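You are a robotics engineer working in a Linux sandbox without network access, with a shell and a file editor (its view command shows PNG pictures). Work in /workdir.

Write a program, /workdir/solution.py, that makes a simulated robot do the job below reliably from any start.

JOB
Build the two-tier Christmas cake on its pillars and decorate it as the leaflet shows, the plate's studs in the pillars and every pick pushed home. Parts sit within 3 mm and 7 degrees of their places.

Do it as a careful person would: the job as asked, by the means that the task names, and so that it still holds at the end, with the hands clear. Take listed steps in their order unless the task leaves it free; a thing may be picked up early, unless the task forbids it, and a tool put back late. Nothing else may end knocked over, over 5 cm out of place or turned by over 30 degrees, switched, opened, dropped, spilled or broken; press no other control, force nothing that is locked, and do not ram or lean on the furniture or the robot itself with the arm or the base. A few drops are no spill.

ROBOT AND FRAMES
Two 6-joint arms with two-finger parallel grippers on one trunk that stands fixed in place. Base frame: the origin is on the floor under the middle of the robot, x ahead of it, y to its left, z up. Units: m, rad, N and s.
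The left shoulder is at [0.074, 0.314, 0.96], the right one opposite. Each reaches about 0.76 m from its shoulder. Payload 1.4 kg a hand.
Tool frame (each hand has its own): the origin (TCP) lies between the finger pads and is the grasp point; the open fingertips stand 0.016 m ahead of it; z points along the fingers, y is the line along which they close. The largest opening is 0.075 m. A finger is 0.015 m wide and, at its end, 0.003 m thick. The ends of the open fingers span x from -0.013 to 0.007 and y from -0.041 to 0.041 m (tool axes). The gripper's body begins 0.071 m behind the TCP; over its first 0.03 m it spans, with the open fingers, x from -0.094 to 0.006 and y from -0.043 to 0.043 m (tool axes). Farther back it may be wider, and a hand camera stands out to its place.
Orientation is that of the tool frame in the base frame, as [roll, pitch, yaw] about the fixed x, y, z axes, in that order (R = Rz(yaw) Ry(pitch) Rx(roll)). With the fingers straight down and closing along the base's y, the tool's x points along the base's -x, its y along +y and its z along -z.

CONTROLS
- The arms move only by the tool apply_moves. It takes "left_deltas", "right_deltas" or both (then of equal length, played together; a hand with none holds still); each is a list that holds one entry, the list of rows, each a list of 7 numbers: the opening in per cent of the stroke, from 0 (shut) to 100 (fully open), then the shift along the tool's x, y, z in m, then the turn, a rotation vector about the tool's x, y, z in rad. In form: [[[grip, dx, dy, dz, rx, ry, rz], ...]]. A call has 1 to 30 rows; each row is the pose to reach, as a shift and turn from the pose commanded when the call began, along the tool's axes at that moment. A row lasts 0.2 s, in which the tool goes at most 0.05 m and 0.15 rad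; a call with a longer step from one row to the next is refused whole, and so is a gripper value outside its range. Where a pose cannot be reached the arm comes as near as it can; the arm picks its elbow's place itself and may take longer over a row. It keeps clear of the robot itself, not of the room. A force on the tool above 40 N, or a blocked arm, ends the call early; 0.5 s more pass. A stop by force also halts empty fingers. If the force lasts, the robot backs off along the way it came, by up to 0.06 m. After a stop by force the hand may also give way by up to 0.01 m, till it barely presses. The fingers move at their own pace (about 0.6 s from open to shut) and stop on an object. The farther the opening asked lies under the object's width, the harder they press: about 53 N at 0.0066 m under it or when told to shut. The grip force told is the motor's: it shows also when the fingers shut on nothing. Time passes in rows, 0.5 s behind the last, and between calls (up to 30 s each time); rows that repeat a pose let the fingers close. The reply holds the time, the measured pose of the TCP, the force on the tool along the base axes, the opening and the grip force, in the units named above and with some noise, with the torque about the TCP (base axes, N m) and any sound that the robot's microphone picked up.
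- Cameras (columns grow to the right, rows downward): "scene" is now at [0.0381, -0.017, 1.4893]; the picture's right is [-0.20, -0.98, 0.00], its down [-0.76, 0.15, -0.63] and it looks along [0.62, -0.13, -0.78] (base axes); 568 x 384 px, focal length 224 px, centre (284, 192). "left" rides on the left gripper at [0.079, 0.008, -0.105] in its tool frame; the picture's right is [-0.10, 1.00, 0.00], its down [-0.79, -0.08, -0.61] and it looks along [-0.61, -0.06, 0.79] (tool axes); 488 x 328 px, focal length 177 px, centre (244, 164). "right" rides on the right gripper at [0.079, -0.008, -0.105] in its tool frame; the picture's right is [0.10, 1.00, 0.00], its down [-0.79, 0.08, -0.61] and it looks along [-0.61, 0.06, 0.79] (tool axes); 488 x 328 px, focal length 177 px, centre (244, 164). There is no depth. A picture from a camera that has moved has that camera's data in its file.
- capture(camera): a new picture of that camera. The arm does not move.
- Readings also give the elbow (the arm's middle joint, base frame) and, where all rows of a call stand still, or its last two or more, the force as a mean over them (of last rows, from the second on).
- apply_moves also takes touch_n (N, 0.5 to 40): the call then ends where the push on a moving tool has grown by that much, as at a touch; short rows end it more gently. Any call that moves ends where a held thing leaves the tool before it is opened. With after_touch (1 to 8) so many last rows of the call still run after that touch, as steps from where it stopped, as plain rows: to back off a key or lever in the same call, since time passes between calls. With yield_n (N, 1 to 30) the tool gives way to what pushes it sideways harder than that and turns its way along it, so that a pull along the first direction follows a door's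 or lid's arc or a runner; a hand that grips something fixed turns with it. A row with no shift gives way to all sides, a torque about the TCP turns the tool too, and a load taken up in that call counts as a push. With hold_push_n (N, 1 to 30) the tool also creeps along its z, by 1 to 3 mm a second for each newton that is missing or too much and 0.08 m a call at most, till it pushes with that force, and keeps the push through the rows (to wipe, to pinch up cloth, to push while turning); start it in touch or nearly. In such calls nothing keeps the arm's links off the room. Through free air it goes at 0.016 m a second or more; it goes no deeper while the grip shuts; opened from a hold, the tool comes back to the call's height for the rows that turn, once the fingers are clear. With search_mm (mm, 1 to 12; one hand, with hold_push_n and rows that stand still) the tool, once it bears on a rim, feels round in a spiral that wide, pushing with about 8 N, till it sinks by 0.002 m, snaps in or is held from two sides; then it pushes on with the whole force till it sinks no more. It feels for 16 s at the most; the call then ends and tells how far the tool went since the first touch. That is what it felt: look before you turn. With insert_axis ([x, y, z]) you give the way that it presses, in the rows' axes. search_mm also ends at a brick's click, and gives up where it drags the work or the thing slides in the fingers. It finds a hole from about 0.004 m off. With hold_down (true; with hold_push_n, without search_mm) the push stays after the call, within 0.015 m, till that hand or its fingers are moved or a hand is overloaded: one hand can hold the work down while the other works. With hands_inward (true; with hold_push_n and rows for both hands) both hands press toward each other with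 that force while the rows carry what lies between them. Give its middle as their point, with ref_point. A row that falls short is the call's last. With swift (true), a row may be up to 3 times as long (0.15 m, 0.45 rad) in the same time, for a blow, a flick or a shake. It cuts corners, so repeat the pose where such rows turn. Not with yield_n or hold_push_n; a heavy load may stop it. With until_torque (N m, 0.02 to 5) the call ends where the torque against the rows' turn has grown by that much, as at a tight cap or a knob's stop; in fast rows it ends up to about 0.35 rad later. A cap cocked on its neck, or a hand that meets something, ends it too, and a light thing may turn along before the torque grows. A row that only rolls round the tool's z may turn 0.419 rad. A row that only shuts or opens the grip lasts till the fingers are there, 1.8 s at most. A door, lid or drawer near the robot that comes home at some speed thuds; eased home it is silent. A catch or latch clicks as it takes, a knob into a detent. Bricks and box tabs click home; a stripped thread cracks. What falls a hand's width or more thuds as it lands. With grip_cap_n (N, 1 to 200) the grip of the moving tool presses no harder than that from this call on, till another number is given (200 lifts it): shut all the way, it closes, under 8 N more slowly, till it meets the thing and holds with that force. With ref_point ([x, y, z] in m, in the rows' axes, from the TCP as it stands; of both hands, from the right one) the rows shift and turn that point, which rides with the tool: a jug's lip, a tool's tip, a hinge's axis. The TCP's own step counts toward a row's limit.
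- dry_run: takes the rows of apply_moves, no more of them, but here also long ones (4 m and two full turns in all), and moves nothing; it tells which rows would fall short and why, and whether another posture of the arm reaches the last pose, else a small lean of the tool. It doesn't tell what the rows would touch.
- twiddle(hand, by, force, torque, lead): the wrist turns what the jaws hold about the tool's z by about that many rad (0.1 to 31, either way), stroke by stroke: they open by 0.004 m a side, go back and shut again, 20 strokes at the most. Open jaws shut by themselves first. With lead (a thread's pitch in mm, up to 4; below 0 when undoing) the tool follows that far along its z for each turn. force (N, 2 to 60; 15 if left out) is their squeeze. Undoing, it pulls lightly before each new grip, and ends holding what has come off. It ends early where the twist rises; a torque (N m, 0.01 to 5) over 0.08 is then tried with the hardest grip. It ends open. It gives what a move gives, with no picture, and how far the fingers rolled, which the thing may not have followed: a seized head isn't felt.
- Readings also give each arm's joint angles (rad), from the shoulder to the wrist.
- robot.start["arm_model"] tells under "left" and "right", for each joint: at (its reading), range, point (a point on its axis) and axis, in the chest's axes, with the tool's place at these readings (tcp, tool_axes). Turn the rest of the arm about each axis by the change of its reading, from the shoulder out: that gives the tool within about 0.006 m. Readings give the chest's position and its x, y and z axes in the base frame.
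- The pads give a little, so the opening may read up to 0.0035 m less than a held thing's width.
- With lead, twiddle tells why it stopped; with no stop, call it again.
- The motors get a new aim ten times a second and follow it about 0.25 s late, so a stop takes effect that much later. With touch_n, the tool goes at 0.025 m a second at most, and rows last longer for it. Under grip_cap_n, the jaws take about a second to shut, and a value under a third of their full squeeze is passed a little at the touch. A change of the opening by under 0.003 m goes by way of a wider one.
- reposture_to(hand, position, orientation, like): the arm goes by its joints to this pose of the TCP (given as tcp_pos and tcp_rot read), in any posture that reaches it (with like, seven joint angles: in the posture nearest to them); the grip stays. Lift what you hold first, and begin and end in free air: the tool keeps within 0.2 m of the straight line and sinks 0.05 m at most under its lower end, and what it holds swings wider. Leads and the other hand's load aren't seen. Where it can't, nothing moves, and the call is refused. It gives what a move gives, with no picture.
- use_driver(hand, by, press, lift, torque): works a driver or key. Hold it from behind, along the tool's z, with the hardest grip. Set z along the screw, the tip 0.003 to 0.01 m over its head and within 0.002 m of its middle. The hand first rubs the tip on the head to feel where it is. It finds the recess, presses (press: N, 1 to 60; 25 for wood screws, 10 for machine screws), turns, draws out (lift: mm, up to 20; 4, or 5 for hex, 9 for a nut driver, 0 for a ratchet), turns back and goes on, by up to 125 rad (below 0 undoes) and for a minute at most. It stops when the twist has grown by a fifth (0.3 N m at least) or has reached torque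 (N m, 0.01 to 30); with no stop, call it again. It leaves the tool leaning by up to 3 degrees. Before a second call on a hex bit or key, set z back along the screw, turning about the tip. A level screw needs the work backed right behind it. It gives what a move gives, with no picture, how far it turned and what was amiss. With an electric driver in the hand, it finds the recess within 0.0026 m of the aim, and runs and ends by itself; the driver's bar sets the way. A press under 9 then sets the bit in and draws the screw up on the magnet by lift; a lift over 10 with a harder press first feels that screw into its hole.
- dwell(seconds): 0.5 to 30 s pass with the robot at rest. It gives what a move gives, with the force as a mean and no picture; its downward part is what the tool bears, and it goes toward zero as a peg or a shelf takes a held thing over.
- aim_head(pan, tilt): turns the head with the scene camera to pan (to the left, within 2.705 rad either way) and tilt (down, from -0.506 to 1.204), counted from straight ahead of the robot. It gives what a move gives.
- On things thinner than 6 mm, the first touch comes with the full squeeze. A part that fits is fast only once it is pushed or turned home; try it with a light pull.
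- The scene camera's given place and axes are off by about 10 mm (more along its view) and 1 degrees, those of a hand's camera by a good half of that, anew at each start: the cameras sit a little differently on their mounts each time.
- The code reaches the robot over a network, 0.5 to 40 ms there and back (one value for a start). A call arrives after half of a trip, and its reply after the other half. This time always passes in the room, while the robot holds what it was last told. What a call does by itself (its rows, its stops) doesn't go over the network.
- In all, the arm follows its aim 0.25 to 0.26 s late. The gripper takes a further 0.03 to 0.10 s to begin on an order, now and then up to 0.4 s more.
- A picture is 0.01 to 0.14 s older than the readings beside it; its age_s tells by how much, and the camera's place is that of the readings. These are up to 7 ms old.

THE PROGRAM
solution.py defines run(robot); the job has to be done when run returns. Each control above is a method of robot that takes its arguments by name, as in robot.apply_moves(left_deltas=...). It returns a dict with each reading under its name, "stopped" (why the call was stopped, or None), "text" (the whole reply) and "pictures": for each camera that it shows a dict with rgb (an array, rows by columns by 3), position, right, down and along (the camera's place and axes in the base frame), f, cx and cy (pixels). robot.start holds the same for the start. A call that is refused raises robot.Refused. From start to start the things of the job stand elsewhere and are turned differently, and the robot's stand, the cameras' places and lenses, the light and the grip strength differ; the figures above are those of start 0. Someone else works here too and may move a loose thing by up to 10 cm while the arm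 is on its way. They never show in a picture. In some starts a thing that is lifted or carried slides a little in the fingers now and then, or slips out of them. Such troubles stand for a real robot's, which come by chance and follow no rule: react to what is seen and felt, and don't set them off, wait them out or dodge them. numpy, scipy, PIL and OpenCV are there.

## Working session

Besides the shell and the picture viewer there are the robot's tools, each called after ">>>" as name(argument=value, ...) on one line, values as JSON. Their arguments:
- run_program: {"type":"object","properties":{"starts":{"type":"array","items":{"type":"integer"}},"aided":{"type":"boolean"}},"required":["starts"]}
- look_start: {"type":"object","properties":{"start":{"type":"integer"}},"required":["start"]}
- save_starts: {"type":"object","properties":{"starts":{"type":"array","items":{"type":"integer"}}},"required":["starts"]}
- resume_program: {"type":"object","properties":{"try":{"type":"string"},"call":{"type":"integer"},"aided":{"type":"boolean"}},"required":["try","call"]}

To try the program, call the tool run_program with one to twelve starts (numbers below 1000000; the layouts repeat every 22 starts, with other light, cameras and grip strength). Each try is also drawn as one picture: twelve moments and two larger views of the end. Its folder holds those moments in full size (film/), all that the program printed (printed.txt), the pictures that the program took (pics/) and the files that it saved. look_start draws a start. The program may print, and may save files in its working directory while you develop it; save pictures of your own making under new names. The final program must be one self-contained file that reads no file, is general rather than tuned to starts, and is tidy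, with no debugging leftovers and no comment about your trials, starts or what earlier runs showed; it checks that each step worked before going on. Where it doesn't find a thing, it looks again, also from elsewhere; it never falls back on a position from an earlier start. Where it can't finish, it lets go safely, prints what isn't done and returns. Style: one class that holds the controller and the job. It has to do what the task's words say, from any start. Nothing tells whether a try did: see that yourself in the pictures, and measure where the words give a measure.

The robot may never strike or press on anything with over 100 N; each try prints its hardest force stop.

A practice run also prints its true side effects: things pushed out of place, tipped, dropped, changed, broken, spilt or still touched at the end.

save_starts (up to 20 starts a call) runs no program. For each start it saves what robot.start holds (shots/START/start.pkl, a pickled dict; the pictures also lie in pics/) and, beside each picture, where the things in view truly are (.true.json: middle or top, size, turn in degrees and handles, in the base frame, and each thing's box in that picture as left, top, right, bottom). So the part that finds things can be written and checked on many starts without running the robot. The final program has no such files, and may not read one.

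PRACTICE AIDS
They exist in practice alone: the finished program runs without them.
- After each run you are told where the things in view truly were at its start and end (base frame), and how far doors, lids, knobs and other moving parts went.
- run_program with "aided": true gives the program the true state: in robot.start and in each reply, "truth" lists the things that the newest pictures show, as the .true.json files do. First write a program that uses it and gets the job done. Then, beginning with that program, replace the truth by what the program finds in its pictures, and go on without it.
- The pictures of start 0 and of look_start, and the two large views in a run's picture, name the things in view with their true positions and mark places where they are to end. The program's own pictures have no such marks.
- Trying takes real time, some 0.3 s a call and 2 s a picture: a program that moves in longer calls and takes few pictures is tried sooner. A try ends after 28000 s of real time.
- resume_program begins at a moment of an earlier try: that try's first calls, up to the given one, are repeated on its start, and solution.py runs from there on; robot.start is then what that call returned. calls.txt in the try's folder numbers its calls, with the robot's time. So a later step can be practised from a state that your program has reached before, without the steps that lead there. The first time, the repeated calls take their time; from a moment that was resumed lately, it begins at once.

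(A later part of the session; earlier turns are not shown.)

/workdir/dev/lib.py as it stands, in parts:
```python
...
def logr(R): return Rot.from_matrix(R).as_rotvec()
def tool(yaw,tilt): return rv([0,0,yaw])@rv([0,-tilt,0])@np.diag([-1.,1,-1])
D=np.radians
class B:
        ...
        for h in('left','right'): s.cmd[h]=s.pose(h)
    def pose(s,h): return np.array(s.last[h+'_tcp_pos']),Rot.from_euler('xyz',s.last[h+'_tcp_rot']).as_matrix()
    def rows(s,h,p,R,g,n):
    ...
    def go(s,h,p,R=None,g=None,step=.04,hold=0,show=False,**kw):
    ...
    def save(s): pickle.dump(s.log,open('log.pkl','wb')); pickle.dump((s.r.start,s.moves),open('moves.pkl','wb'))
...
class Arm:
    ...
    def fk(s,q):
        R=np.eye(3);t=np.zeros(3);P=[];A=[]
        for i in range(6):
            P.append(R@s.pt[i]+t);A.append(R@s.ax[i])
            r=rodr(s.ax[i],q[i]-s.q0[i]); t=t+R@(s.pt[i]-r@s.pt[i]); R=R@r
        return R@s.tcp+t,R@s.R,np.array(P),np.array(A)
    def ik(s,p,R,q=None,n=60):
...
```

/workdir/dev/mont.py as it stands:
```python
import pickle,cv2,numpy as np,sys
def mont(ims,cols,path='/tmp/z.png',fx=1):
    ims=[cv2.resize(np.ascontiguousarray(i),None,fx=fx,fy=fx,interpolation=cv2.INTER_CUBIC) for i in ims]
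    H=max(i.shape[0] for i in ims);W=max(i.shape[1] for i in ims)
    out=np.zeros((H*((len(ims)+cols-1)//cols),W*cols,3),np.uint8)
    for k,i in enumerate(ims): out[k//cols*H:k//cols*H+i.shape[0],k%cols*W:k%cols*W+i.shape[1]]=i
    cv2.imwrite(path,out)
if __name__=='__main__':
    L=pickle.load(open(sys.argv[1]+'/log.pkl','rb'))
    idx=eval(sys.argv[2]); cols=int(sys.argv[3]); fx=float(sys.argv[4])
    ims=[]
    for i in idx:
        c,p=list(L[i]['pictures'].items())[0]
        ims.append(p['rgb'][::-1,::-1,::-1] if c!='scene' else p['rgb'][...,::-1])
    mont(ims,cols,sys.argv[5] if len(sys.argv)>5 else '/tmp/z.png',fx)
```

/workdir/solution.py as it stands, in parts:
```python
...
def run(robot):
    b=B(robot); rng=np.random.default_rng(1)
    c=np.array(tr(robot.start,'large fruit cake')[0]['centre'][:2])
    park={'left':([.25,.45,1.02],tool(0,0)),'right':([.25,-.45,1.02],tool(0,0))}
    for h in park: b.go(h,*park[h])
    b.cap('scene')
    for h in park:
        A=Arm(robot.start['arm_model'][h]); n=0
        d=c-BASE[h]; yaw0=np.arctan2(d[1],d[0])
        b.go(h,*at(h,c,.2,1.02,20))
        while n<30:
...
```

View /tmp/b.png

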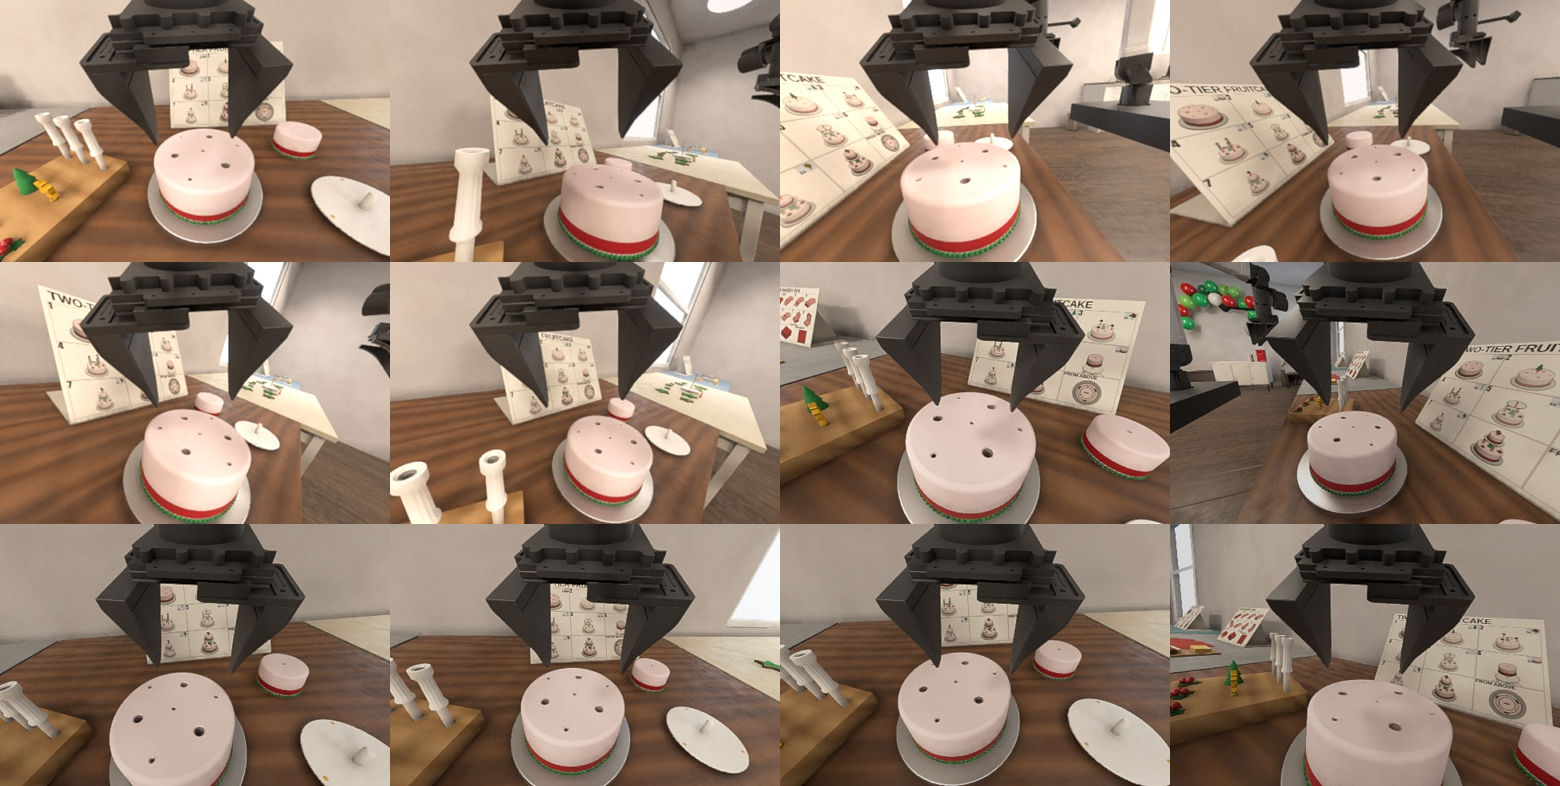

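```bash
cd /workdir; cat > dev/vis.py <<'E'
import numpy as np, cv2
from scipy.spatial import ConvexHull
from scipy.ndimage import gaussian_filter1d
from scipy.spatial.transform import Rotation as Rot
def rv(v): return Rot.from_rotvec(v).as_matrix()
def pose(p=(0,0,0),R=np.eye(3)):
    T=np.eye(4);T[:3,:3]=R;T[:3,3]=p;return T
def twist(x): return pose(x[:3],rv(x[3:6]))
def app(T,X): return np.asarray(X)@T[:3,:3].T+T[:3,3]
def inv(T): return pose(-T[:3,:3].T@T[:3,3],T[:3,:3].T)
def lathe(prof,n=None):
    r,z=np.array(prof,float).T
    n=n or (64 if r.max()>.03 else 20)
    a=np.arange(n)*2*np.pi/n; r=r*(1+np.pi**2/(3*n*n))
    return np.stack([np.outer(r,np.cos(a)),np.outer(r,np.sin(a)),np.outer(z,a*0+1)],-1).reshape(-1,3)
def ball(c,r):
    t=np.linspace(.1,np.pi-.1,11); return lathe(np.c_[r*np.sin(t),r*np.cos(t)]*1.005,16)+c
class Piece:
    def __init__(s,kind,pts,use=True,planes=True):
        s.kind=kind;s.pts=np.asarray(pts,float);s.use=use
        s.mid=(s.pts.max(0)+s.pts.min(0))/2; s.rad=np.linalg.norm(s.pts-s.mid,axis=1).max()
        if planes: s.planes=np.unique(np.round(ConvexHull(s.pts).equations,6),axis=0)
    def hit(s,o,d):
        t=np.full(len(d),np.inf); m=s.mid-o; al=d@m
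        k=np.flatnonzero((m@m-al*al<s.rad**2)&(al>-s.rad))
        if len(k):
            den=d[k]@s.planes[:,:3].T; den[den==0]=1e-12
            x=-(s.planes[:,:3]@o+s.planes[:,3])/den
            a=np.where(den<0,x,0).max(1); b=np.where(den>0,x,np.inf).min(1)
            t[k]=np.where(a<b,a,np.inf)
        return t
def ramp(x,a,b): return np.clip((x-a)/(b-a),0,1)
def member(kind,c):
    R,G,B=c[...,0]+2,c[...,1]+2,c[...,2]+2
    a=(R-G)/(R+G);b=(G-B)/(G+B);v=np.maximum(R,G)
    if kind in('icing','white'): return ramp(a,.17,.12)*ramp(a,-.08,-.04)*ramp(b,.17,.11)*ramp(v,60,85)
    if kind=='board': return ramp(a,.15,.10)*ramp(a,-.08,-.04)*ramp(b,.15,.10)*ramp(v,50,70)
    if kind=='red': return ramp(a-.5*b,.2,.32)*ramp(v,35,55)
    if kind=='green': return ramp(a,-.06,-.18)
    if kind=='gold': return ramp(b,.36,.48)*ramp(a,0,.05)*ramp(a,.36,.3)*ramp(v,40,60)
    if kind=='wood': return ramp(b,.12,.18)*ramp(b,.5,.42)*ramp(a,.05,.09)*ramp(a,.28,.22)
    if kind=='dark': return ramp(v,110,75)*ramp(a,.2,.14)*ramp(a,-.12,-.06)
class View:
    def __init__(s,pic):
        s.im=pic['rgb'].astype(np.float32); s.f=pic['f']; s.c=np.array([pic['cx'],pic['cy']])-.5
        s.T0=pose(pic['position'],Rot.from_matrix(np.c_[pic['right'],pic['down'],pic['along']]).as_matrix()); s.T=s.T0.copy()
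    def pix(s,Xc): return Xc[...,:2]/np.maximum(Xc[...,2:],1e-3)*s.f+s.c
    def project(s,X): return s.pix(app(inv(s.T),X))
    def rays(s,uv):
        d=np.c_[(uv-s.c)/s.f,np.ones(len(uv))]; return d/np.linalg.norm(d,axis=1)[:,None]
    def at(s,uv): return cv2.remap(s.im,uv[...,0].astype('f4'),uv[...,1].astype('f4'),cv2.INTER_CUBIC,borderMode=cv2.BORDER_REPLICATE)
    def inside(s,uv,m=3): return ((uv>m)&(uv<np.array(s.im.shape[1::-1])-1-m)).all(-1)
    def cast(s,uv,bodies):
        d=s.rays(uv); best=np.full(len(d),np.inf); who=np.full(len(d),None,object)
        for pieces,T in bodies:
            M=inv(T)@s.T; dd=d@M[:3,:3].T
            for p in pieces:
                t=p.hit(M[:3,3],dd); k=t<best; best[k]=t[k]; who[k]=p
        return best,who
    def outline(s,pieces,T,bodies,gap=3.):
        M=inv(s.T)@T; out=[]
        for i,p in enumerate(pieces):
            if not p.use: continue
            Xc=app(M,p.pts)
            if Xc[:,2].min()<.01: continue
            uv=s.pix(Xc); h=cv2.convexHull(uv.astype('f4'),returnPoints=False)[:,0]; h2=np.roll(h,-1)
            e=uv[h2]-uv[h]; L=np.linalg.norm(e,axis=1)+1e-9; cum=np.r_[0,np.cumsum(L)]
            t=np.arange(gap/2,min(cum[-1],3000),gap); k=np.searchsorted(cum,t)-1; w=(t-cum[k])/L[k]
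            w=(w/Xc[h2[k],2]/(w/Xc[h2[k],2]+(1-w)/Xc[h[k],2]))[:,None]
            X=p.pts[h[k]]*(1-w)+p.pts[h2[k]]*w
            n=np.c_[e[k,1],-e[k,0]]/L[k,None]
            out.append(np.c_[X,n,np.full(len(X),i)])
        if not out: return np.zeros((0,3)),np.zeros((0,2)),np.zeros((0,2)),np.zeros(0,int)
        o=np.vstack(out); X,n,idx=o[:,:3],o[:,3:5],o[:,5].astype(int)
        Xc=app(M,X); uv=s.pix(Xc); k=s.inside(uv); X,n,idx,uv,Xc=X[k],n[k],idx[k],uv[k],Xc[k]
        dist=np.linalg.norm(Xc,axis=1)
        ti,wi=s.cast(uv-1.5*n,bodies); to,wo=s.cast(uv+1.5*n,bodies)
        kind=np.array([pieces[i].kind for i in idx])
        ki=np.array([w.kind if w else '' for w in wi]); ko=np.array([w.kind if w else '' for w in wo])
        ok=(ki==kind)&(ko!=kind)&np.array([w in pieces for w in wi],bool)&(to>dist-.004)
        return X[ok],n[ok],uv[ok],idx[ok]
    def edges(s,uv,n,kind,reach):
        t=np.arange(-reach-3,reach+3.01,.5); tang=n[:,::-1]*[1,-1]
        P=uv[:,None]+t[None,:,None]*n[:,None]
        c=sum(s.at(P+k*tang[:,None]) for k in(-.8,0,.8))/3
        g=np.linalg.norm(gaussian_filter1d(c,1.4,axis=1,order=1),axis=2)*2
        m=np.zeros(g.shape)
        for k in set(kind): m[kind==k]=member(k,c[kind==k])
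        inner=np.roll(m,4,1); outer=np.roll(m,-4,1)
        peak=(g>=np.roll(g,1,1))&(g>np.roll(g,-1,1))&(np.abs(t)<=reach)&s.inside(P,2)
        sc=peak*np.minimum(g,35)*inner*(1-.7*outer)*np.exp(-.5*(t/reach)**2)
        j=sc.argmax(1); i=np.arange(len(j)); j=np.clip(j,1,len(t)-2)
        a,b,d=g[i,j-1],g[i,j],g[i,j+1]
        off=t[j]+.25*(a-d)/np.minimum(a-2*b+d,-1e-6)
        return off,ramp(sc[i,j],2,14)
E
cat > dev/cakefit.py <<'E'
import sys,pickle; sys.path.insert(0,'dev')
from vis import *
from scipy.optimize import least_squares
from mont import mont
np.set_printoptions(precision=4,suppress=True,linewidth=200)
G0=dict(R=.09,top=.087,rr=.006,rib1=.036,rib0=.018,ribr=.0904,Rb=.115,hb=.012,rp=.05,rh=.07,cb=.001)
def cake(g,planes=True):
    a=np.linspace(0,np.pi/2,5)
    return [Piece('icing',lathe([(g['R'],g['rib1'])]+[(g['R']-g['rr']+g['rr']*np.cos(t),g['top']-g['rr']+g['rr']*np.sin(t)) for t in a]),True,planes),
      Piece('red',lathe([(g['ribr'],g['rib0']),(g['ribr'],g['rib1'])]),True,planes),
      Piece('red',lathe([(g['R']+.004,g['hb']),(g['R']+.004,g['rib0']+.002)]),False,planes),
      Piece('board',lathe([(g['Rb'],0),(g['Rb'],g['hb']-g['cb']),(g['Rb']-g['cb'],g['hb'])]),True,planes)]
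def holes(g):
    a=np.radians([90,210,330,270,30,150,0]); r=np.array([g['rp']]*3+[g['rh']]*3+[0])
    return np.c_[r*np.cos(a),r*np.sin(a),0*a+g['top']]
def fingers(op):
    out=[]
    for sg in(-1,1):
        out.append(Piece('dark',[(x,sg*(op/2+y),z) for x,y,z in[(.008,-.004,.022),(-.014,-.004,.022),(0,.008,.022),(.012,-.006,-.07),(.012,.03,-.07),(-.09,-.006,-.07),(-.09,.03,-.07)]],False))
    return out
def find_holes(v,T,g,reach):
    H=holes(g); uv=v.project(app(T,H)); out=[]
    gray=v.im.mean(2); bg=cv2.medianBlur(np.clip(gray,0,255).astype('u1'),21).astype('f4'); dk=np.clip(1-gray/np.maximum(bg,1),0,1)
    for i,(X,u) in enumerate(zip(H,uv)):
        r=(.0075 if i<3 else .0035)
        ringp=v.project(app(T,lathe([(r,0)])+X))
        if not v.inside(u,10): continue
        m=np.zeros(gray.shape,'u1'); cv2.fillConvexPoly(m,np.round(cv2.convexHull(ringp.astype('f4'))).astype('i4'),1)
        m2=cv2.dilate(m,cv2.getStructuringElement(2,(2*reach+1,)*2)); m3=cv2.dilate(m2,np.ones((3,3)))-m2
        if dk[m3>0].max()>.15 or member('icing',v.im[m3>0]).mean()<.8: continue
        y,x=np.nonzero(m2); w=dk[y,x]
        if w.max()<.12: continue
        w=np.clip(w-.3*w.max(),0,None); out.append((i,np.array([x@w,y@w])/w.sum()))
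    return out
MOUNT={'left':None}
def coarse(v,pieces,T,reach=40):
    m=np.zeros(v.im.shape[:2],'f4'); sc=0
    for kind in('icing','red'):
        m=np.zeros(v.im.shape[:2],'f4')
        for p in pieces[::-1]:
            if p.use and p.kind in('icing','red'): cv2.fillConvexPoly(m,np.round(cv2.convexHull(v.project(app(T,p.pts)).astype('f4'))).astype('i4'),float(p.kind==kind))
        m=cv2.GaussianBlur(m,(0,0),1.5)-cv2.GaussianBlur(m,(0,0),6)
        e=cv2.copyMakeBorder(member(kind,v.im).astype('f4'),reach,reach,reach,reach,cv2.BORDER_REPLICATE)
        sc=sc+cv2.matchTemplate(e,m,cv2.TM_CCORR)
    j=np.unravel_index(sc.argmax(),sc.shape); return np.array(j[::-1])-reach
def fit(v,T,g,pieces,Ttool,op):
    sh=coarse(v,pieces,T); c=app(T,[0,0,.06]); u=v.project(c[None])
    a,b=v.rays(u)[0],v.rays(u+sh)[0]; fing=Ttool.copy(); rel=inv(v.T)@Ttool
    v.T=v.T@pose(R=rv(np.cross(b,a)))
    F=fingers(op); Tp=v.T.copy()
    for reach in(12,8,5,3,2.5,2.5):
        X,n,uv,idx=v.outline(pieces,T,[(pieces,T),(F,v.T@rel)])
        kind=np.array([pieces[i].kind for i in idx]); off,w=v.edges(uv,n,kind,reach); tgt=uv+off[:,None]*n
        hs=find_holes(v,T,g,4) if reach<=3 else []
        HX=app(T,holes(g)[[i for i,_ in hs]]); HU=np.array([u for _,u in hs]).reshape(-1,2)
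        Xw=app(T,X); C=pose(c); T0=v.T.copy()
        def res(x):
            v.T=C@twist(x)@inv(C)@T0
            d=inv(C)@v.T@inv(Tp)@C
            return np.r_[((v.project(Xw)-tgt)*n).sum(1)*w,2*(v.project(HX)-HU).ravel(),Rot.from_matrix(d[:3,:3]).as_rotvec()*3]
        r=least_squares(res,np.zeros(6),loss='cauchy',f_scale=reach/6,x_scale=[.01]*3+[.05]*3); rr=res(r.x)
    return dict(X=X,n=n,tgt=tgt,w=w,idx=idx,hs=hs,res=rr[:len(w)],T=v.T.copy(),hres=rr[len(w):-3]/2)
def draw(v,o,T,g,k=3):
    im=cv2.resize(v.im[...,::-1].astype('u1'),None,fx=k,fy=k,interpolation=cv2.INTER_CUBIC)
    for u,t,w in zip(v.project(app(T,o['X'])),o['tgt'],o['w']):
        cv2.circle(im,tuple(((u+.5)*k).astype(int)),1,(255,0,0),-1)
        if w>.3: cv2.circle(im,tuple(((t+.5)*k).astype(int)),1,(0,255,0),-1)
    for u in v.project(app(T,holes(g))): cv2.circle(im,tuple(((u+.5)*k).astype(int)),2,(255,0,0),-1)
    for i,u in o['hs']: cv2.circle(im,tuple(((u+.5)*k).astype(int)),1,(0,255,0),-1)
    return im[::-1,::-1][130*k:,110*k:380*k]
def toolpose(r,h): return pose(r[h+'_tcp_pos'],Rot.from_euler('xyz',r[h+'_tcp_rot']).as_matrix())
def load(run):
    L=pickle.load(open(run+'/log.pkl','rb')); t=[t for t in L[0]['truth'] if t['name']=='large fruit cake'][0]
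    T=pose([*t['centre'][:2],.74],rv([0,0,np.radians(t['yaw'])]))
    return [r for r in L if 'scene' not in r['pictures'] and r['tag']!='grip'],T
if __name__=='__main__':
    L,T=load('runs/007_start3'); g=G0; P=cake(g); ims=[]
    for r in L[0:70:12]:
        h,p=list(r['pictures'].items())[0]; v=View(p)
        o=fit(v,T,g,P,toolpose(r['read'],h),r['read'][h+'_opening']); d=inv(v.T0)@v.T
        print(h,np.std(o['res']),len(o['hs']),o['hres'],d[:3,3]*1e3,np.degrees(Rot.from_matrix(d[:3,:3]).as_rotvec()))
        ims.append(draw(v,o,T,g))
    mont(ims,3,'/tmp/z.png',.75)
E
time python3 dev/cakefit.py
```

```text
left 0.5475981797580435 6 [ 0.0377  0.1551 -1.7925  0.6413  1.0422  1.4706  0.0171 -0.5423 -1.2769  0.6319 -0.1235  0.211 ] [ 0.3426 -0.7641 -2.7157] [ 1.529   1.5511 -0.8206]
left 0.33082663605478324 0 [] [21.2123 21.1425 11.0863] [  0.1625   4.7243 -11.3079]
left 0.5189925877146375 7 [-0.2243 -0.0508 -0.846   1.8886  1.9126  0.1049 -0.0702 -0.8729  0.0235  0.8194  0.8134  0.4968 -0.0378  0.2266] [-3.0598 -3.8785 -7.0786] [ 1.5939  1.0027 -2.1295]
right 0.17367823563097345 6 [ 0.2024 -0.0326 -2.2268  0.9063  0.3569  3.1105  0.9776 -0.0485 -1.4717  0.0567 -0.4959  0.5912] [-4.637   3.0278 -5.349 ] [ 2.1545 -0.0382 -0.6977]
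right 0.5626732831479437 6 [ 0.9256  1.7092 -0.0232 -0.5829 -2.9288  0.1359  0.8498 -1.1402 -3.2925 -0.6361 -0.3826  0.103 ] [ 3.5363  4.1512 -6.117 ] [ 2.8609 -1.3578  2.5234]
right 0.43969962586055644 6 [ 0.0888  0.2015 -1.9264  0.4337  0.1653  1.1709  0.092  -0.1026 -0.8876  0.2643 -0.6786  0.3124] [-5.2763  1.2255 -4.52  ] [ 1.9815  0.0455 -1.7855]
real	0m1.652s
user	0m1.528s
sys	0m0.215s
```

View /tmp/z.png

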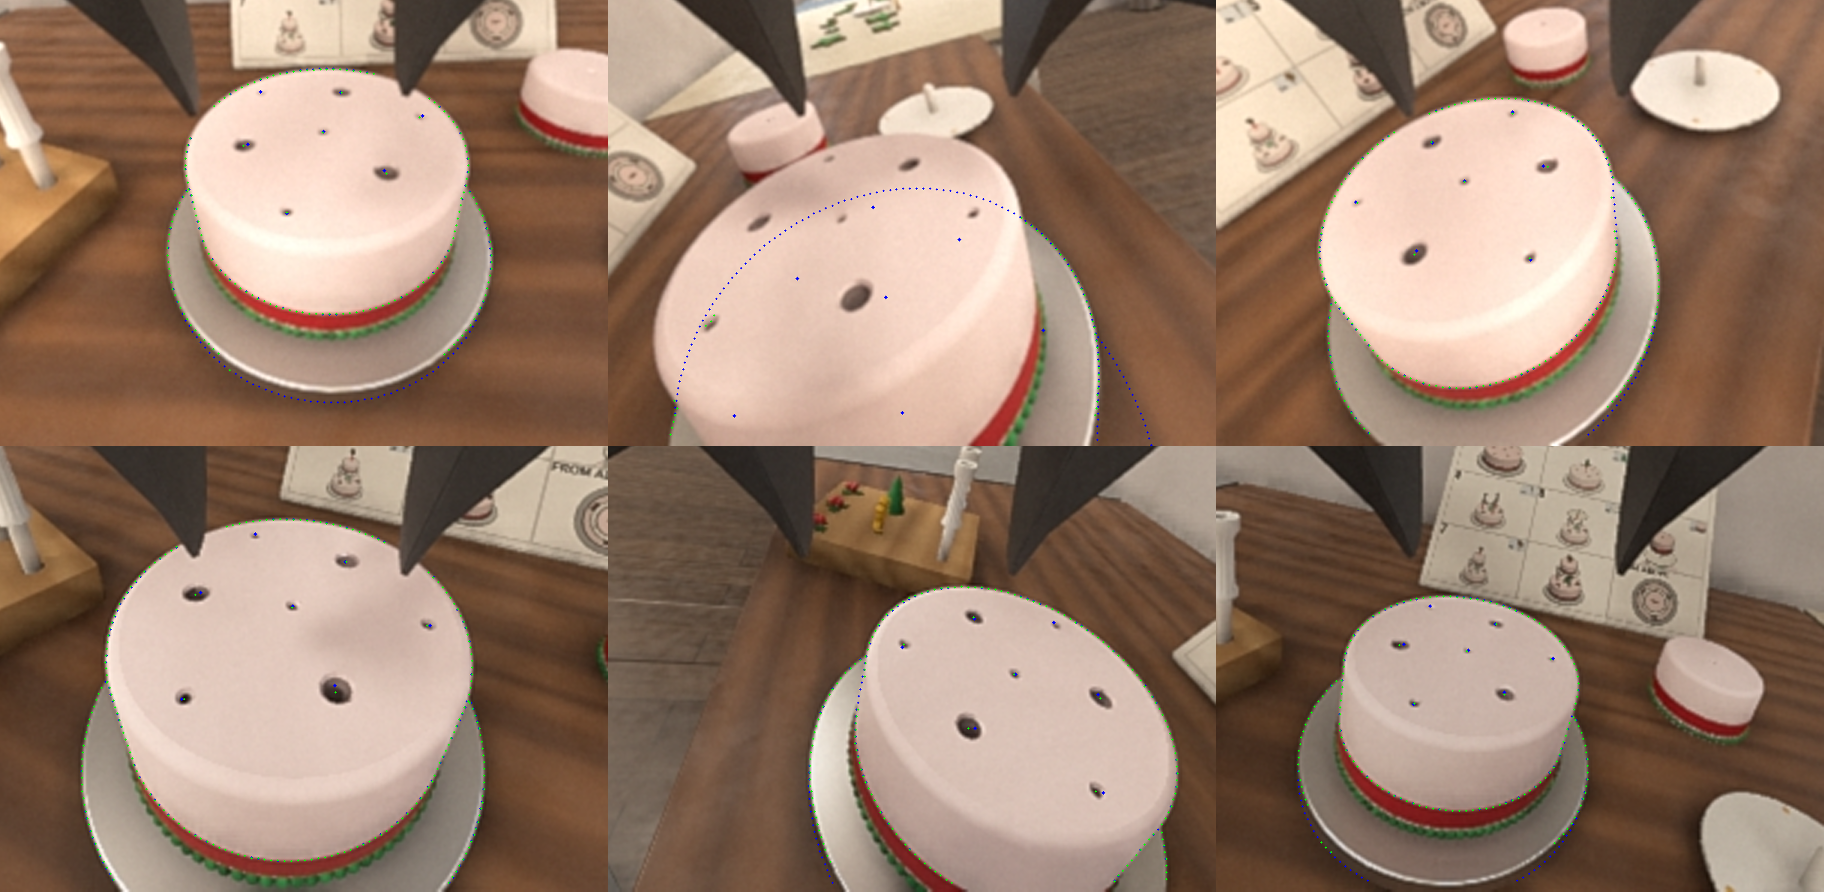

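```bash
cd /workdir; python3 - <<'E'
s=open('dev/cakefit.py').read()
s=s.replace("lathe([(g['Rb'],0),(g['Rb'],g['hb']-g['cb']),(g['Rb']-g['cb'],g['hb'])])","lathe([(g['Rb'],g['hb']-g['cb']-.0003),(g['Rb'],g['hb']-g['cb']),(g['Rb']-g['cb'],g['hb'])])")
s=s.replace("reach=40","reach=22").replace("rp=.05,","rp=.054,hz=.001,hzs=.001,")
s=s.replace("0*a+g['top']]","g['top']-np.array([g['hz']]*3+[g['hzs']]*4)]")
s=s.replace("    sh=coarse(v,pieces,T);","    v.T=v.T@pose(R=rv([.03,0,0])); sh=coarse(v,pieces,T);")
s=s.replace("m=cv2.GaussianBlur(m,(0,0),1.5)-cv2.GaussianBlur(m,(0,0),6)","m=cv2.GaussianBlur(m,(0,0),1.5)-cv2.GaussianBlur(m,(0,0),6); m[150:][:0]=0; m[:175]=0")
open('dev/cakefit.py','w').write(s)
E
cat > dev/geo.py <<'E'
from cakefit import *
def sdist(v,T,pts,tgt):
    uv=v.project(app(T,pts)); h=cv2.convexHull(uv.astype('f4'),returnPoints=False)[:,0]; a=uv[h]; e=np.roll(a,-1,0)-a
    L=np.linalg.norm(e,axis=1); k=L>1e-3; n=np.c_[e[k,1],-e[k,0]]/L[k,None]
    return (tgt@n.T-(a[k]*n).sum(1)).max(1)
if __name__=='__main__':
    g=dict(G0); keys=['R','rr','rib1','rib0','ribr','hb','rp','rh','hz','hzs']
    data=[]
    for run in('007_start3','007_start5','007_start13'):
        L,T=load('runs/'+run); data+=[(run,r,T) for r in L]
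    for it in range(4):
        P=cake(g); H=np.eye(len(keys))*1e4; b=np.zeros(len(keys)); out=[]; st=[]
        Ps=[(cake({**g,k:g[k]+1e-4},False),holes({**g,k:g[k]+1e-4})) for k in keys]
        for run,r,T in (data[::3] if it<3 else data):
            h,p=list(r['pictures'].items())[0]; v=View(p)
            o=fit(v,T,g,P,toolpose(r['read'],h),r['read'][h+'_opening'])
            good=np.mean((np.abs(o['res'])<.6)&(o['w']>.5))
            if good<.5 or len(o['hs'])<4: st.append(-1); continue
            hi=[i for i,_ in o['hs']]; HU=np.array([u for _,u in o['hs']])
            def res(P,Hh):
                d=np.zeros(len(o['w']))
                for i in set(o['idx']): k=o['idx']==i; d[k]=sdist(v,T,P[i].pts,o['tgt'][k])
                return np.r_[d*o['w'],2*(v.project(app(T,Hh[hi]))-HU).ravel()]
            r0=res(P,holes(g)); Jg=np.array([(res(*x)-r0)/1e-4 for x in Ps]).T; T0=v.T.copy(); Jp=[]
            for e in np.eye(6)*1e-4: v.T=T0@twist(e); Jp.append((res(P,holes(g))-r0)/1e-4)
            Jp=np.array(Jp).T; w=1/np.sqrt(1+(r0/.5)**2); Jp*=w[:,None]; Jg*=w[:,None]
            Q=np.linalg.qr(Jp)[0]; Jg-=Q@(Q.T@Jg); H+=Jg.T@Jg; b+=Jg.T@(r0*w)
            st.append(np.median(np.abs(r0[r0!=0]))); out.append(dict(run=run,h=h,read=r['read'],T=T0,T0=v.T0,H=Jp.T@Jp,cake=T,nh=len(hi),cmd=r['cmd'][h]))
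        d=-np.linalg.solve(H,b)
        for k,x in zip(keys,d): g[k]+=x
        st=np.array(st); print((st<0).sum(),len(st),np.median(st),{k:round(float(g[k])*1e3,2) for k in keys})
    pickle.dump((g,out),open('dev/poses.pkl','wb'))
E
time python3 dev/geo.py
```

```text
Traceback (most recent call last):
  File "/workdir/dev/geo.py", line 16, in <module>
    o=fit(v,T,g,P,toolpose(r['read'],h),r['read'][h+'_opening'])
  File "/workdir/dev/cakefit.py", line 53, in fit
    kind=np.array([pieces[i].kind for i in idx]); off,w=v.edges(uv,n,kind,reach); tgt=uv+off[:,None]*n
                                                        ~~~~~~~^^^^^^^^^^^^^^^^^
  File "/workdir/dev/vis.py", line 85, in edges
    c=sum(s.at(P+k*tang[:,None]) for k in(-.8,0,.8))/3
      ~~~^^^^^^^^^^^^^^^^^^^^^^^^^^^^^^^^^^^^^^^^^^^
  File "/workdir/dev/vis.py", line 85, in <genexpr>
    c=sum(s.at(P+k*tang[:,None]) for k in(-.8,0,.8))/3
          ~~~~^^^^^^^^^^^^^^^^^^
  File "/workdir/dev/vis.py", line 51, in at
    def at(s,uv): return cv2.remap(s.im,uv[...,0].astype('f4'),uv[...,1].astype('f4'),cv2.INTER_CUBIC,borderMode=cv2.BORDER_REPLICATE)
                         ~~~~~~~~~^^^^^^^^^^^^^^^^^^^^^^^^^^^^^^^^^^^^^^^^^^^^^^^^^^^^^^^^^^^^^^^^^^^^^^^^^^^^^^^^^^^^^^^^^^^^^^^^^^^^
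cv2.error: OpenCV(4.12.0) /io/opencv/modules/imgproc/src/imgwarp.cpp:1703: error: (-215:Assertion failed) !_map1.empty() in function 'remap'


real	0m2.032s
user	0m2.003s
sys	0m0.215s
```

```bash
cd /workdir; python3 - <<'E'
s=open('dev/cakefit.py').read()
s=s.replace("Rot.from_matrix(d[:3,:3]).as_rotvec()*3]","np.r_[Rot.from_matrix(d[:3,:3]).as_rotvec()/.04,d[:3,3]/.012]*(reach/4 if reach>3 else .1)]")
s=s.replace("rr[len(w):-3]","rr[len(w):-6]").replace("loss='cauchy',f_scale=reach/6","loss='soft_l1' if reach>5 else 'cauchy',f_scale=reach/6")
open('dev/cakefit.py','w').write(s)
s=open('dev/geo.py').read()
s=s.replace("            o=fit(v,T,g,P,toolpose(r['read'],h),r['read'][h+'_opening'])","            try: o=fit(v,T,g,P,toolpose(r['read'],h),r['read'][h+'_opening'])\n            except cv2.error: st.append(-1); continue")
open('dev/geo.py','w').write(s)
E
time python3 dev/geo.py
```

```text
61 70 -1.0 {'R': 90.3, 'rr': 5.38, 'rib1': 36.18, 'rib0': 18.0, 'ribr': 90.4, 'hb': 12.36, 'rp': 53.21, 'rh': 69.78, 'hz': 0.69, 'hzs': 0.52}
58 70 -1.0 {'R': 90.32, 'rr': 5.15, 'rib1': 36.22, 'rib0': 18.0, 'ribr': 90.4, 'hb': 12.47, 'rp': 52.9, 'rh': 69.61, 'hz': 0.66, 'hzs': 0.37}
57 70 -1.0 {'R': 90.29, 'rr': 4.82, 'rib1': 36.33, 'rib0': 18.0, 'ribr': 90.4, 'hb': 12.65, 'rp': 52.73, 'rh': 69.45, 'hz': 0.54, 'hzs': 0.2}
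179 210 -1.0 {'R': 90.29, 'rr': 5.09, 'rib1': 36.13, 'rib0': 18.0, 'ribr': 90.4, 'hb': 12.44, 'rp': 52.65, 'rh': 69.41, 'hz': 0.74, 'hzs': 0.38}
real	1m22.239s
user	1m15.776s
sys	0m1.736s
```

```bash
cd /workdir; cat > /tmp/a.py <<'E'
import sys; sys.path.insert(0,'dev')
from cakefit import *
L,T=load('runs/007_start3'); g=G0; P=cake(g); ims=[]
for r in L[0:70:6]:
    h,p=list(r['pictures'].items())[0]; v=View(p)
    o=fit(v,T,g,P,toolpose(r['read'],h),r['read'][h+'_opening']); d=inv(v.T0)@v.T
    print(h,round(np.std(o['res']),2),len(o['hs']),[(i,int((o['idx']==i).sum()),round(np.mean(o['w'][o['idx']==i]>.5),2),round(np.mean(abs(o['res'][o['idx']==i])<.6),2)) for i in set(o['idx'].tolist())],d[:3,3]*1e3,np.degrees(Rot.from_matrix(d[:3,:3]).as_rotvec()))
    ims.append(draw(v,o,T,g))
mont(ims[:6],3,'/tmp/z.png',.6)
E
python3 /tmp/a.py | sed 's/np.float64//g'
```

```text
left 0.44 1 [(0, 127, (0.23), (0.9)), (3, 90, (0.11), (0.93))] [-137.3098   24.7676   41.0367] [11.3117 12.842  27.5768]
left 0.48 1 [(0, 133, (0.34), (0.92)), (1, 3, (0.0), (1.0)), (3, 38, (0.13), (0.89))] [-42.0085 -77.6206 -11.5998] [-16.7581  11.2113   6.1251]
left 0.41 0 [(0, 114, (0.4), (0.93)), (3, 39, (0.0), (1.0))] [-31.6959 -10.0384  10.412 ] [-3.795   6.5041  9.0078]
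left 0.56 0 [(0, 137, (0.2), (0.85)), (1, 1, (0.0), (1.0)), (3, 47, (0.19), (0.87))] [ 25.8077 -50.1003  18.3054] [-8.8692 -1.6464  0.0576]
left 0.6 0 [(0, 133, (0.73), (0.8)), (3, 42, (0.0), (1.0))] [46.223  57.0778 61.2662] [16.2368 -6.3616 -5.6939]
left 0.16 6 [(0, 126, (0.94), (0.99)), (3, 74, (1.0), (1.0))] [-2.1973 -1.567  -7.0153] [ 1.5044  1.8645 -1.8666]
right 0.74 0 [(0, 141, (0.44), (0.8)), (3, 43, (0.86), (0.56))] [-56.0108  56.4893  39.6579] [15.9482  8.093   5.793 ]
right 0.27 0 [(0, 127, (0.39), (0.96)), (3, 48, (0.0), (1.0))] [33.5731  2.2135 16.9838] [ -0.4031 -11.5666 -12.3456]
right 0.26 6 [(0, 124, (0.96), (0.99)), (3, 45, (1.0), (1.0))] [ -4.588    0.1452 -10.0065] [2.2363 1.1033 1.3395]
right 0.63 1 [(0, 123, (0.15), (0.9)), (3, 33, (0.06), (0.97))] [-29.729  -31.6058  -4.4741] [-8.8855 17.1902 -6.0085]
right 0.43 0 [(0, 105, (0.09), (0.96)), (3, 41, (0.1), (0.93))] [52.1522 41.5408 39.8651] [  5.6705   4.884  -11.3063]
right 0.21 6 [(0, 117, (0.97), (0.99)), (3, 29, (1.0), (0.93))] [ -1.1913  -1.3781 -11.6638] [0.9958 0.5862 2.3769]
```

```bash
cd /workdir; sed -i 's/m\[150:\]\[:0\]=0; m\[:175\]=0/m[160:]=0/; s/reach=22/reach=14/; s/rp=.054/rp=.0525/' dev/cakefit.py; time python3 dev/geo.py
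```

```text
1 70 0.11743390803561482 {'R': 90.23, 'rr': 5.28, 'rib1': 36.07, 'rib0': 18.0, 'ribr': 90.4, 'hb': 12.38, 'rp': 52.58, 'rh': 69.76, 'hz': 0.83, 'hzs': 0.61}
1 70 0.08528587160137846 {'R': 90.26, 'rr': 5.23, 'rib1': 36.02, 'rib0': 18.0, 'ribr': 90.4, 'hb': 12.37, 'rp': 52.56, 'rh': 69.58, 'hz': 0.86, 'hzs': 0.54}
1 70 0.08382029574127614 {'R': 90.26, 'rr': 5.19, 'rib1': 36.03, 'rib0': 18.0, 'ribr': 90.4, 'hb': 12.39, 'rp': 52.52, 'rh': 69.49, 'hz': 0.86, 'hzs': 0.49}
2 210 0.0853180223910807 {'R': 90.26, 'rr': 5.14, 'rib1': 36.07, 'rib0': 18.0, 'ribr': 90.4, 'hb': 12.42, 'rp': 52.49, 'rh': 69.42, 'hz': 0.83, 'hzs': 0.44}
real	1m4.887s
user	0m58.518s
sys	0m1.546s
```

```bash
cd /workdir; cat > dev/errm.py <<'E'
from cakefit import *
from lib import Arm
g,out=pickle.load(open('dev/poses.pkl','rb'))
def tw(T): return np.r_[T[:3,3],Rot.from_matrix(T[:3,:3]).as_rotvec()]
def grav(A,q):
    p,R,P,Ax=A.fk(q); w=P[3]+(P[5]-P[3])*.6; hand=p+R@[-.044,0,-.11]
    ms=[(1.4,(P[1]+P[2])/2,1),(1.0,(P[2]+P[3])/2,2),(.45,w,3),(.4,P[5],4),(.7,hand,5)]
    return np.array([sum(m*np.cross(c-P[j],[0,0,-9.81])@Ax[j] for m,c,k in ms if k>=j) for j in range(6)])
for run in('007_start3','007_start5','007_start13'):
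  st=pickle.load(open(f'runs/{run}/moves.pkl','rb'))[0]
  for h in('left','right'):
    A=Arm(st['arm_model'][h]); O=[o for o in out if o['run']==run and o['h']==h]
    p=st['pictures'][h]; M0=inv(toolpose(st,h))@View(p).T0
    for o in O:
        Tt=o['T0']@inv(M0); q=np.array(o['read'][h+'_joint angles'])[[0,1,3,4,5,6]]
        o['q']=A.ik(Tt[:3,3],Tt[:3,:3],q)[0]; o['g']=grav(A,o['q']); o['e']=A.ik(*o['cmd'],q)[0]-o['q']; o['L']=np.linalg.cholesky(o['H']).T
    for mode in range(4):
        def pred(x,o):
            q=o['q']+x[:6]
            if mode>=1: q=q+x[18:24]*o['g']
            if mode==2: q=q+x[24:30]*np.tanh(o['g']/.1)
            if mode==3: q=q+x[24:30]*np.tanh(o['e']/.004)
            p,R=A.fk(q)[:2]; C=pose(o['cake'][:3,3])
            return C@twist(x[12:18])@inv(C)@pose(p,R)@M0@twist(x[6:12])
        sig=np.r_[[.03]*6,[.007]*3,[.015]*3,[.0004]*2,.0001,1e-4,1e-4,.006,[.02]*6,[.02]*6]
        def res(x): return np.r_[np.concatenate([o['L']@tw(inv(o['T'])@pred(x,o))/1.5 for o in O]),x/sig]
        r=least_squares(res,np.zeros(30),x_scale=sig,loss='soft_l1'); x=r.x
        E=[]
        for o in O:
            C=pose(o['cake'][:3,3]+[0,0,.08]); E.append(tw(inv(C)@o['T']@inv(pred(x,o))@C))
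        E=np.array(E); np.set_printoptions(precision=1)
        print(run,h,mode,'cost %.0f'%r.cost,'rms mm',E[:,:3].std(0)*1e3,'mrad',E[:,3:].std(0)*1e3)
        if mode!=2: print('     off',x[:6]*1e3,'mount',x[6:12]*1e3,*(['flex',x[18:24]*1e3] if mode else []),*(['x',x[24:30]*1e3] if mode>1 else []))
E
time python3 dev/errm.py
```

```text
007_start3 left 0 cost 367 rms mm [1.2 1.5 1.1] mrad [2.2 3.5 8.1]
     off [-10.9   5.    6.8  10.7  -8.5  34.8] mount [-2.3 -1.1 -6.2 -1.2  7.2 -0.6]
007_start3 left 1 cost 357 rms mm [1.2 1.5 1. ] mrad [2.  3.4 8.4]
     off [-11.3   7.6  15.2  11.   -8.8  35.4] mount [-2.8 -3.  -5.2 -4.7  8.  -0. ] flex [ 0.  -0.1 -3.1 14.2 11.6 -0. ]
007_start3 left 2 cost 355 rms mm [1.2 1.5 1. ] mrad [2.1 3.5 8.6]
007_start3 left 3 cost 240 rms mm [0.8 1.1 0.8] mrad [1.7 2.9 8.6]
     off [-11.6  -3.  -36.5  21.1  -9.4  33.3] mount [-2.9 -4.2 -4.7 -6.7  8.1  0.2] flex [ 0.   0.7  5.7  8.1 13.1 -0. ] x [-3.8 -1.6 -1.4 -2.5 -2.5 -0.5]
007_start3 right 0 cost 425 rms mm [1.2 1.4 0.8] mrad [5.6 5.2 6.8]
     off [-3.6  4.2 15.5 15.8  2.1 -3.5] mount [ -0.1   4.  -10.1  -1.4  -0.1  -1.1]
007_start3 right 1 cost 421 rms mm [1.2 1.4 0.8] mrad [5.5 5.2 6.6]
     off [-3.9  3.1 34.  16.8  1.5 -3.4] mount [ 0.1  3.3 -9.5 -2.4 -0.6 -1.6] flex [-0.   0.  -3.6  4.6  7.8 -0. ]
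007_start3 right 2 cost 417 rms mm [1.2 1.3 0.8] mrad [5.8 5.4 6.4]
007_start3 right 3 cost 314 rms mm [1.  1.3 0.5] mrad [4.9 3.9 6.1]
     off [ -3.4  -2.7 -13.2  22.6   3.3   0. ] mount [-0.1  3.2 -8.7 -2.8 -1.8 -1.3] flex [-0.   0.8  3.9  2.1  5.4 -0. ] x [-2.  -2.2 -0.9 -2.2 -3.3 -4.2]
007_start5 left 0 cost 305 rms mm [1.  1.2 1. ] mrad [4.1 3.6 5.7]
     off [ -1.    6.3   2.4 -24.   -5.3   4.9] mount [  2.7   6.  -11.1  -7.5  13.8   4.7]
007_start5 left 1 cost 285 rms mm [1.  1.2 1.1] mrad [3.5 4.7 6.3]
     off [  2.  -25.6 -20.  -15.1  -5.2   4.1] mount [  2.7   1.9  -8.1 -15.5  14.1   5. ] flex [ 0.   1.2  6.   4.1 47.4 -0. ]
007_start5 left 2 cost 274 rms mm [1.  1.1 1.1] mrad [3.6 5.3 6.6]
007_start5 left 3 cost 230 rms mm [0.9 1.1 0.7] mrad [3.9 5.9 6.8]
     off [ -0.6 -35.7 -22.6 -16.4  -9.5   3. ] mount [  2.    2.3  -8.3 -12.3  14.9   6.3] flex [-0.   2.   7.   1.1 37.3  0. ] x [-2.4 -1.4 -0.5 -0.8 -1.4 -3.4]
007_start5 right 0 cost 241 rms mm [0.6 1.  0.6] mrad [2.8 3.  8.5]
     off [ -4.4   1.3   3.7 -20.3  -9.6   9.4] mount [  6.6  -0.    1.4 -12.2  -4.6  -4.2]
007_start5 right 1 cost 237 rms mm [0.6 1.  0.6] mrad [2.6 3.  8.3]
     off [ -4.   -5.   -7.3 -19.1  -9.7   9. ] mount [  6.6  -0.6   2.  -13.7  -4.6  -4.3] flex [-0.   0.3  2.3  1.4  9.8  0. ]
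007_start5 right 2 cost 233 rms mm [0.6 1.  0.6] mrad [2.5 3.3 8.2]
007_start5 right 3 cost 215 rms mm [0.6 1.  0.5] mrad [2.9 3.2 8.3]
     off [ -4.8 -14.3  12.6 -18.2 -10.9   9.3] mount [  7.2  -1.2   2.3 -15.5  -5.6  -5.2] flex [ 0.   0.9 -0.7  2.5 15.4 -0. ] x [-0.5 -1.1 -1.  -1.2  0.   0.3]
007_start13 left 0 cost 445 rms mm [1.3 1.5 1.2] mrad [3.  4.4 7.5]
     off [ 12.9  -3.   23.1 -37.9  21.2 -67.1] mount [  1.1   4.9  -0.7   3.2 -13.7   0.2]
007_start13 left 1 cost 415 rms mm [1.2 1.4 1.1] mrad [2.9 4.  6.6]
     off [ 12.5   2.   21.7 -35.3  21.9 -63.6] mount [  0.2   1.3   2.9  -4.8 -10.4   1.9] flex [ 0.  -0.6 -2.  22.8 41.8 -0. ]
007_start13 left 2 cost 412 rms mm [1.2 1.4 1.1] mrad [2.9 4.  6.6]
007_start13 left 3 cost 341 rms mm [1.  1.2 1.1] mrad [3.  3.4 4.3]
     off [ 13.3  -8.4  33.3 -30.8  21.7 -64.3] mount [  0.8   1.    2.4   0.5 -11.4   1. ] flex [ 0.   0.2 -3.7 10.9  9.4  0. ] x [-3.  -1.8 -1.8 -1.7 -3.9 -5. ]
007_start13 right 0 cost 871 rms mm [3.4 2.5 5.2] mrad [ 7.5 11.9  9.1]
     off [ -6.4   0.7  24.1 -40.6 -27.7 -18.3] mount [-3.   2.8 -5.8  7.7  1.7 -1.6]
007_start13 right 1 cost 829 rms mm [3.2 2.3 4.8] mrad [ 6.9 12.2  7.4]
     off [ -5.8 -15.6 -58.3 -24.1 -24.8 -16.3] mount [-2.8  1.1 -2.4  3.9  1.7 -1.4] flex [  0.    0.   17.1 -19.2  41.8  -0. ]
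007_start13 right 2 cost 824 rms mm [3.2 2.3 4.9] mrad [ 6.9 12.4  7.1]
007_start13 right 3 cost 651 rms mm [2.8 2.  4.3] mrad [ 7.7 10.8  6.9]
     off [  -6.   -26.4 -109.6  -12.3  -25.5  -16.1] mount [-2.3  2.5 -1.6  8.7  1.1 -2.1] flex [  0.    0.9  26.4 -36.6  15.8  -0. ] x [-2.5 -2.6 -2.4 -5.1 -5.8 -5.1]
real	1m58.763s
user	1m50.240s
sys	0m0.147s
```

```bash
cd /workdir; cat dev/lib.py > solution.py; cat >> solution.py <<'E'
def run(robot):
    b=B(robot); h='right'; np.set_printoptions(precision=1)
    A=Arm(robot.start['arm_model'][h])
    def rep(tag):
        p,R=b.pose(h); q=np.array(b.last[h+'_joint angles'])[[0,1,3,4,5,6]]
        qr=A.ik(p,R,q)[0]; qc=A.ik(*b.cmd[h],q)[0]
        print(tag,b.last['time'],'pos',(p-[.62,-.4,.9])*1e3,'err',(p-b.cmd[h][0])*1e3,np.degrees(logr(R@b.cmd[h][1].T)),'dq',(qr-qc)*1e3,'F',b.last[h+'_force'],b.last['stopped'])
    b.go(h,[.62,-.4,.9],tool(D(-10),D(45))); rep('arrive')
    for i in range(5): b.go(h,b.cmd[h][0]); rep('row')
    for i in range(3): b.last=robot.dwell(seconds=2); rep('dwell')
    for d in ([0,0,-.001],[0,.001,0],[.001,0,0],[0,0,.001]):
        for i in range(5): b.go(h,b.cmd[h][0]+d); rep('step'+str(d))
    b.go(h,[.62,-.4,.95]);rep('up'); b.go(h,[.62,-.4,.9],step=.003);rep('slow down');b.go(h,[.62,-.4,.95],step=.003);rep('slow up')
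    b.go(h,[.62,-.4,.9],hold=20);rep('long hold')
    b.go(h,[.64,-.45,.78],tool(D(-10),D(40)),g=0,hold=3);rep('low')
    for t in (2,5):
        b.go(h,[.64,-.45,.73],step=.003,touch_n=t);rep('touch'); print(b.last['text'].split('\n')[0], [l for l in b.last['text'].split('\n') if 'left' not in l][-6:],[k for k in b.last])
        b.cmd[h]=b.pose(h)
        for i in range(2): b.go(h,b.cmd[h][0]); rep('after')
        b.go(h,b.cmd[h][0]+[0,0,.03],hold=10); rep('raised')
    b.go(h,b.cmd[h][0]-[0,0,.027],hold=3); rep('near')
    for i in range(8): b.go(h,b.cmd[h][0]-[0,0,.003],hold=2); rep('press')
    b.go(h,b.cmd[h][0]+[0,0,.1],hold=5); rep('up')
    print(robot.dry_run(right_deltas=[[[0,0,0,.5,0,0,0]]]))
    print(robot.dry_run(right_deltas=[[[0,0,0,-.01,0,0,0]]]))
    b.save()
E
```

```text
(no output)
```

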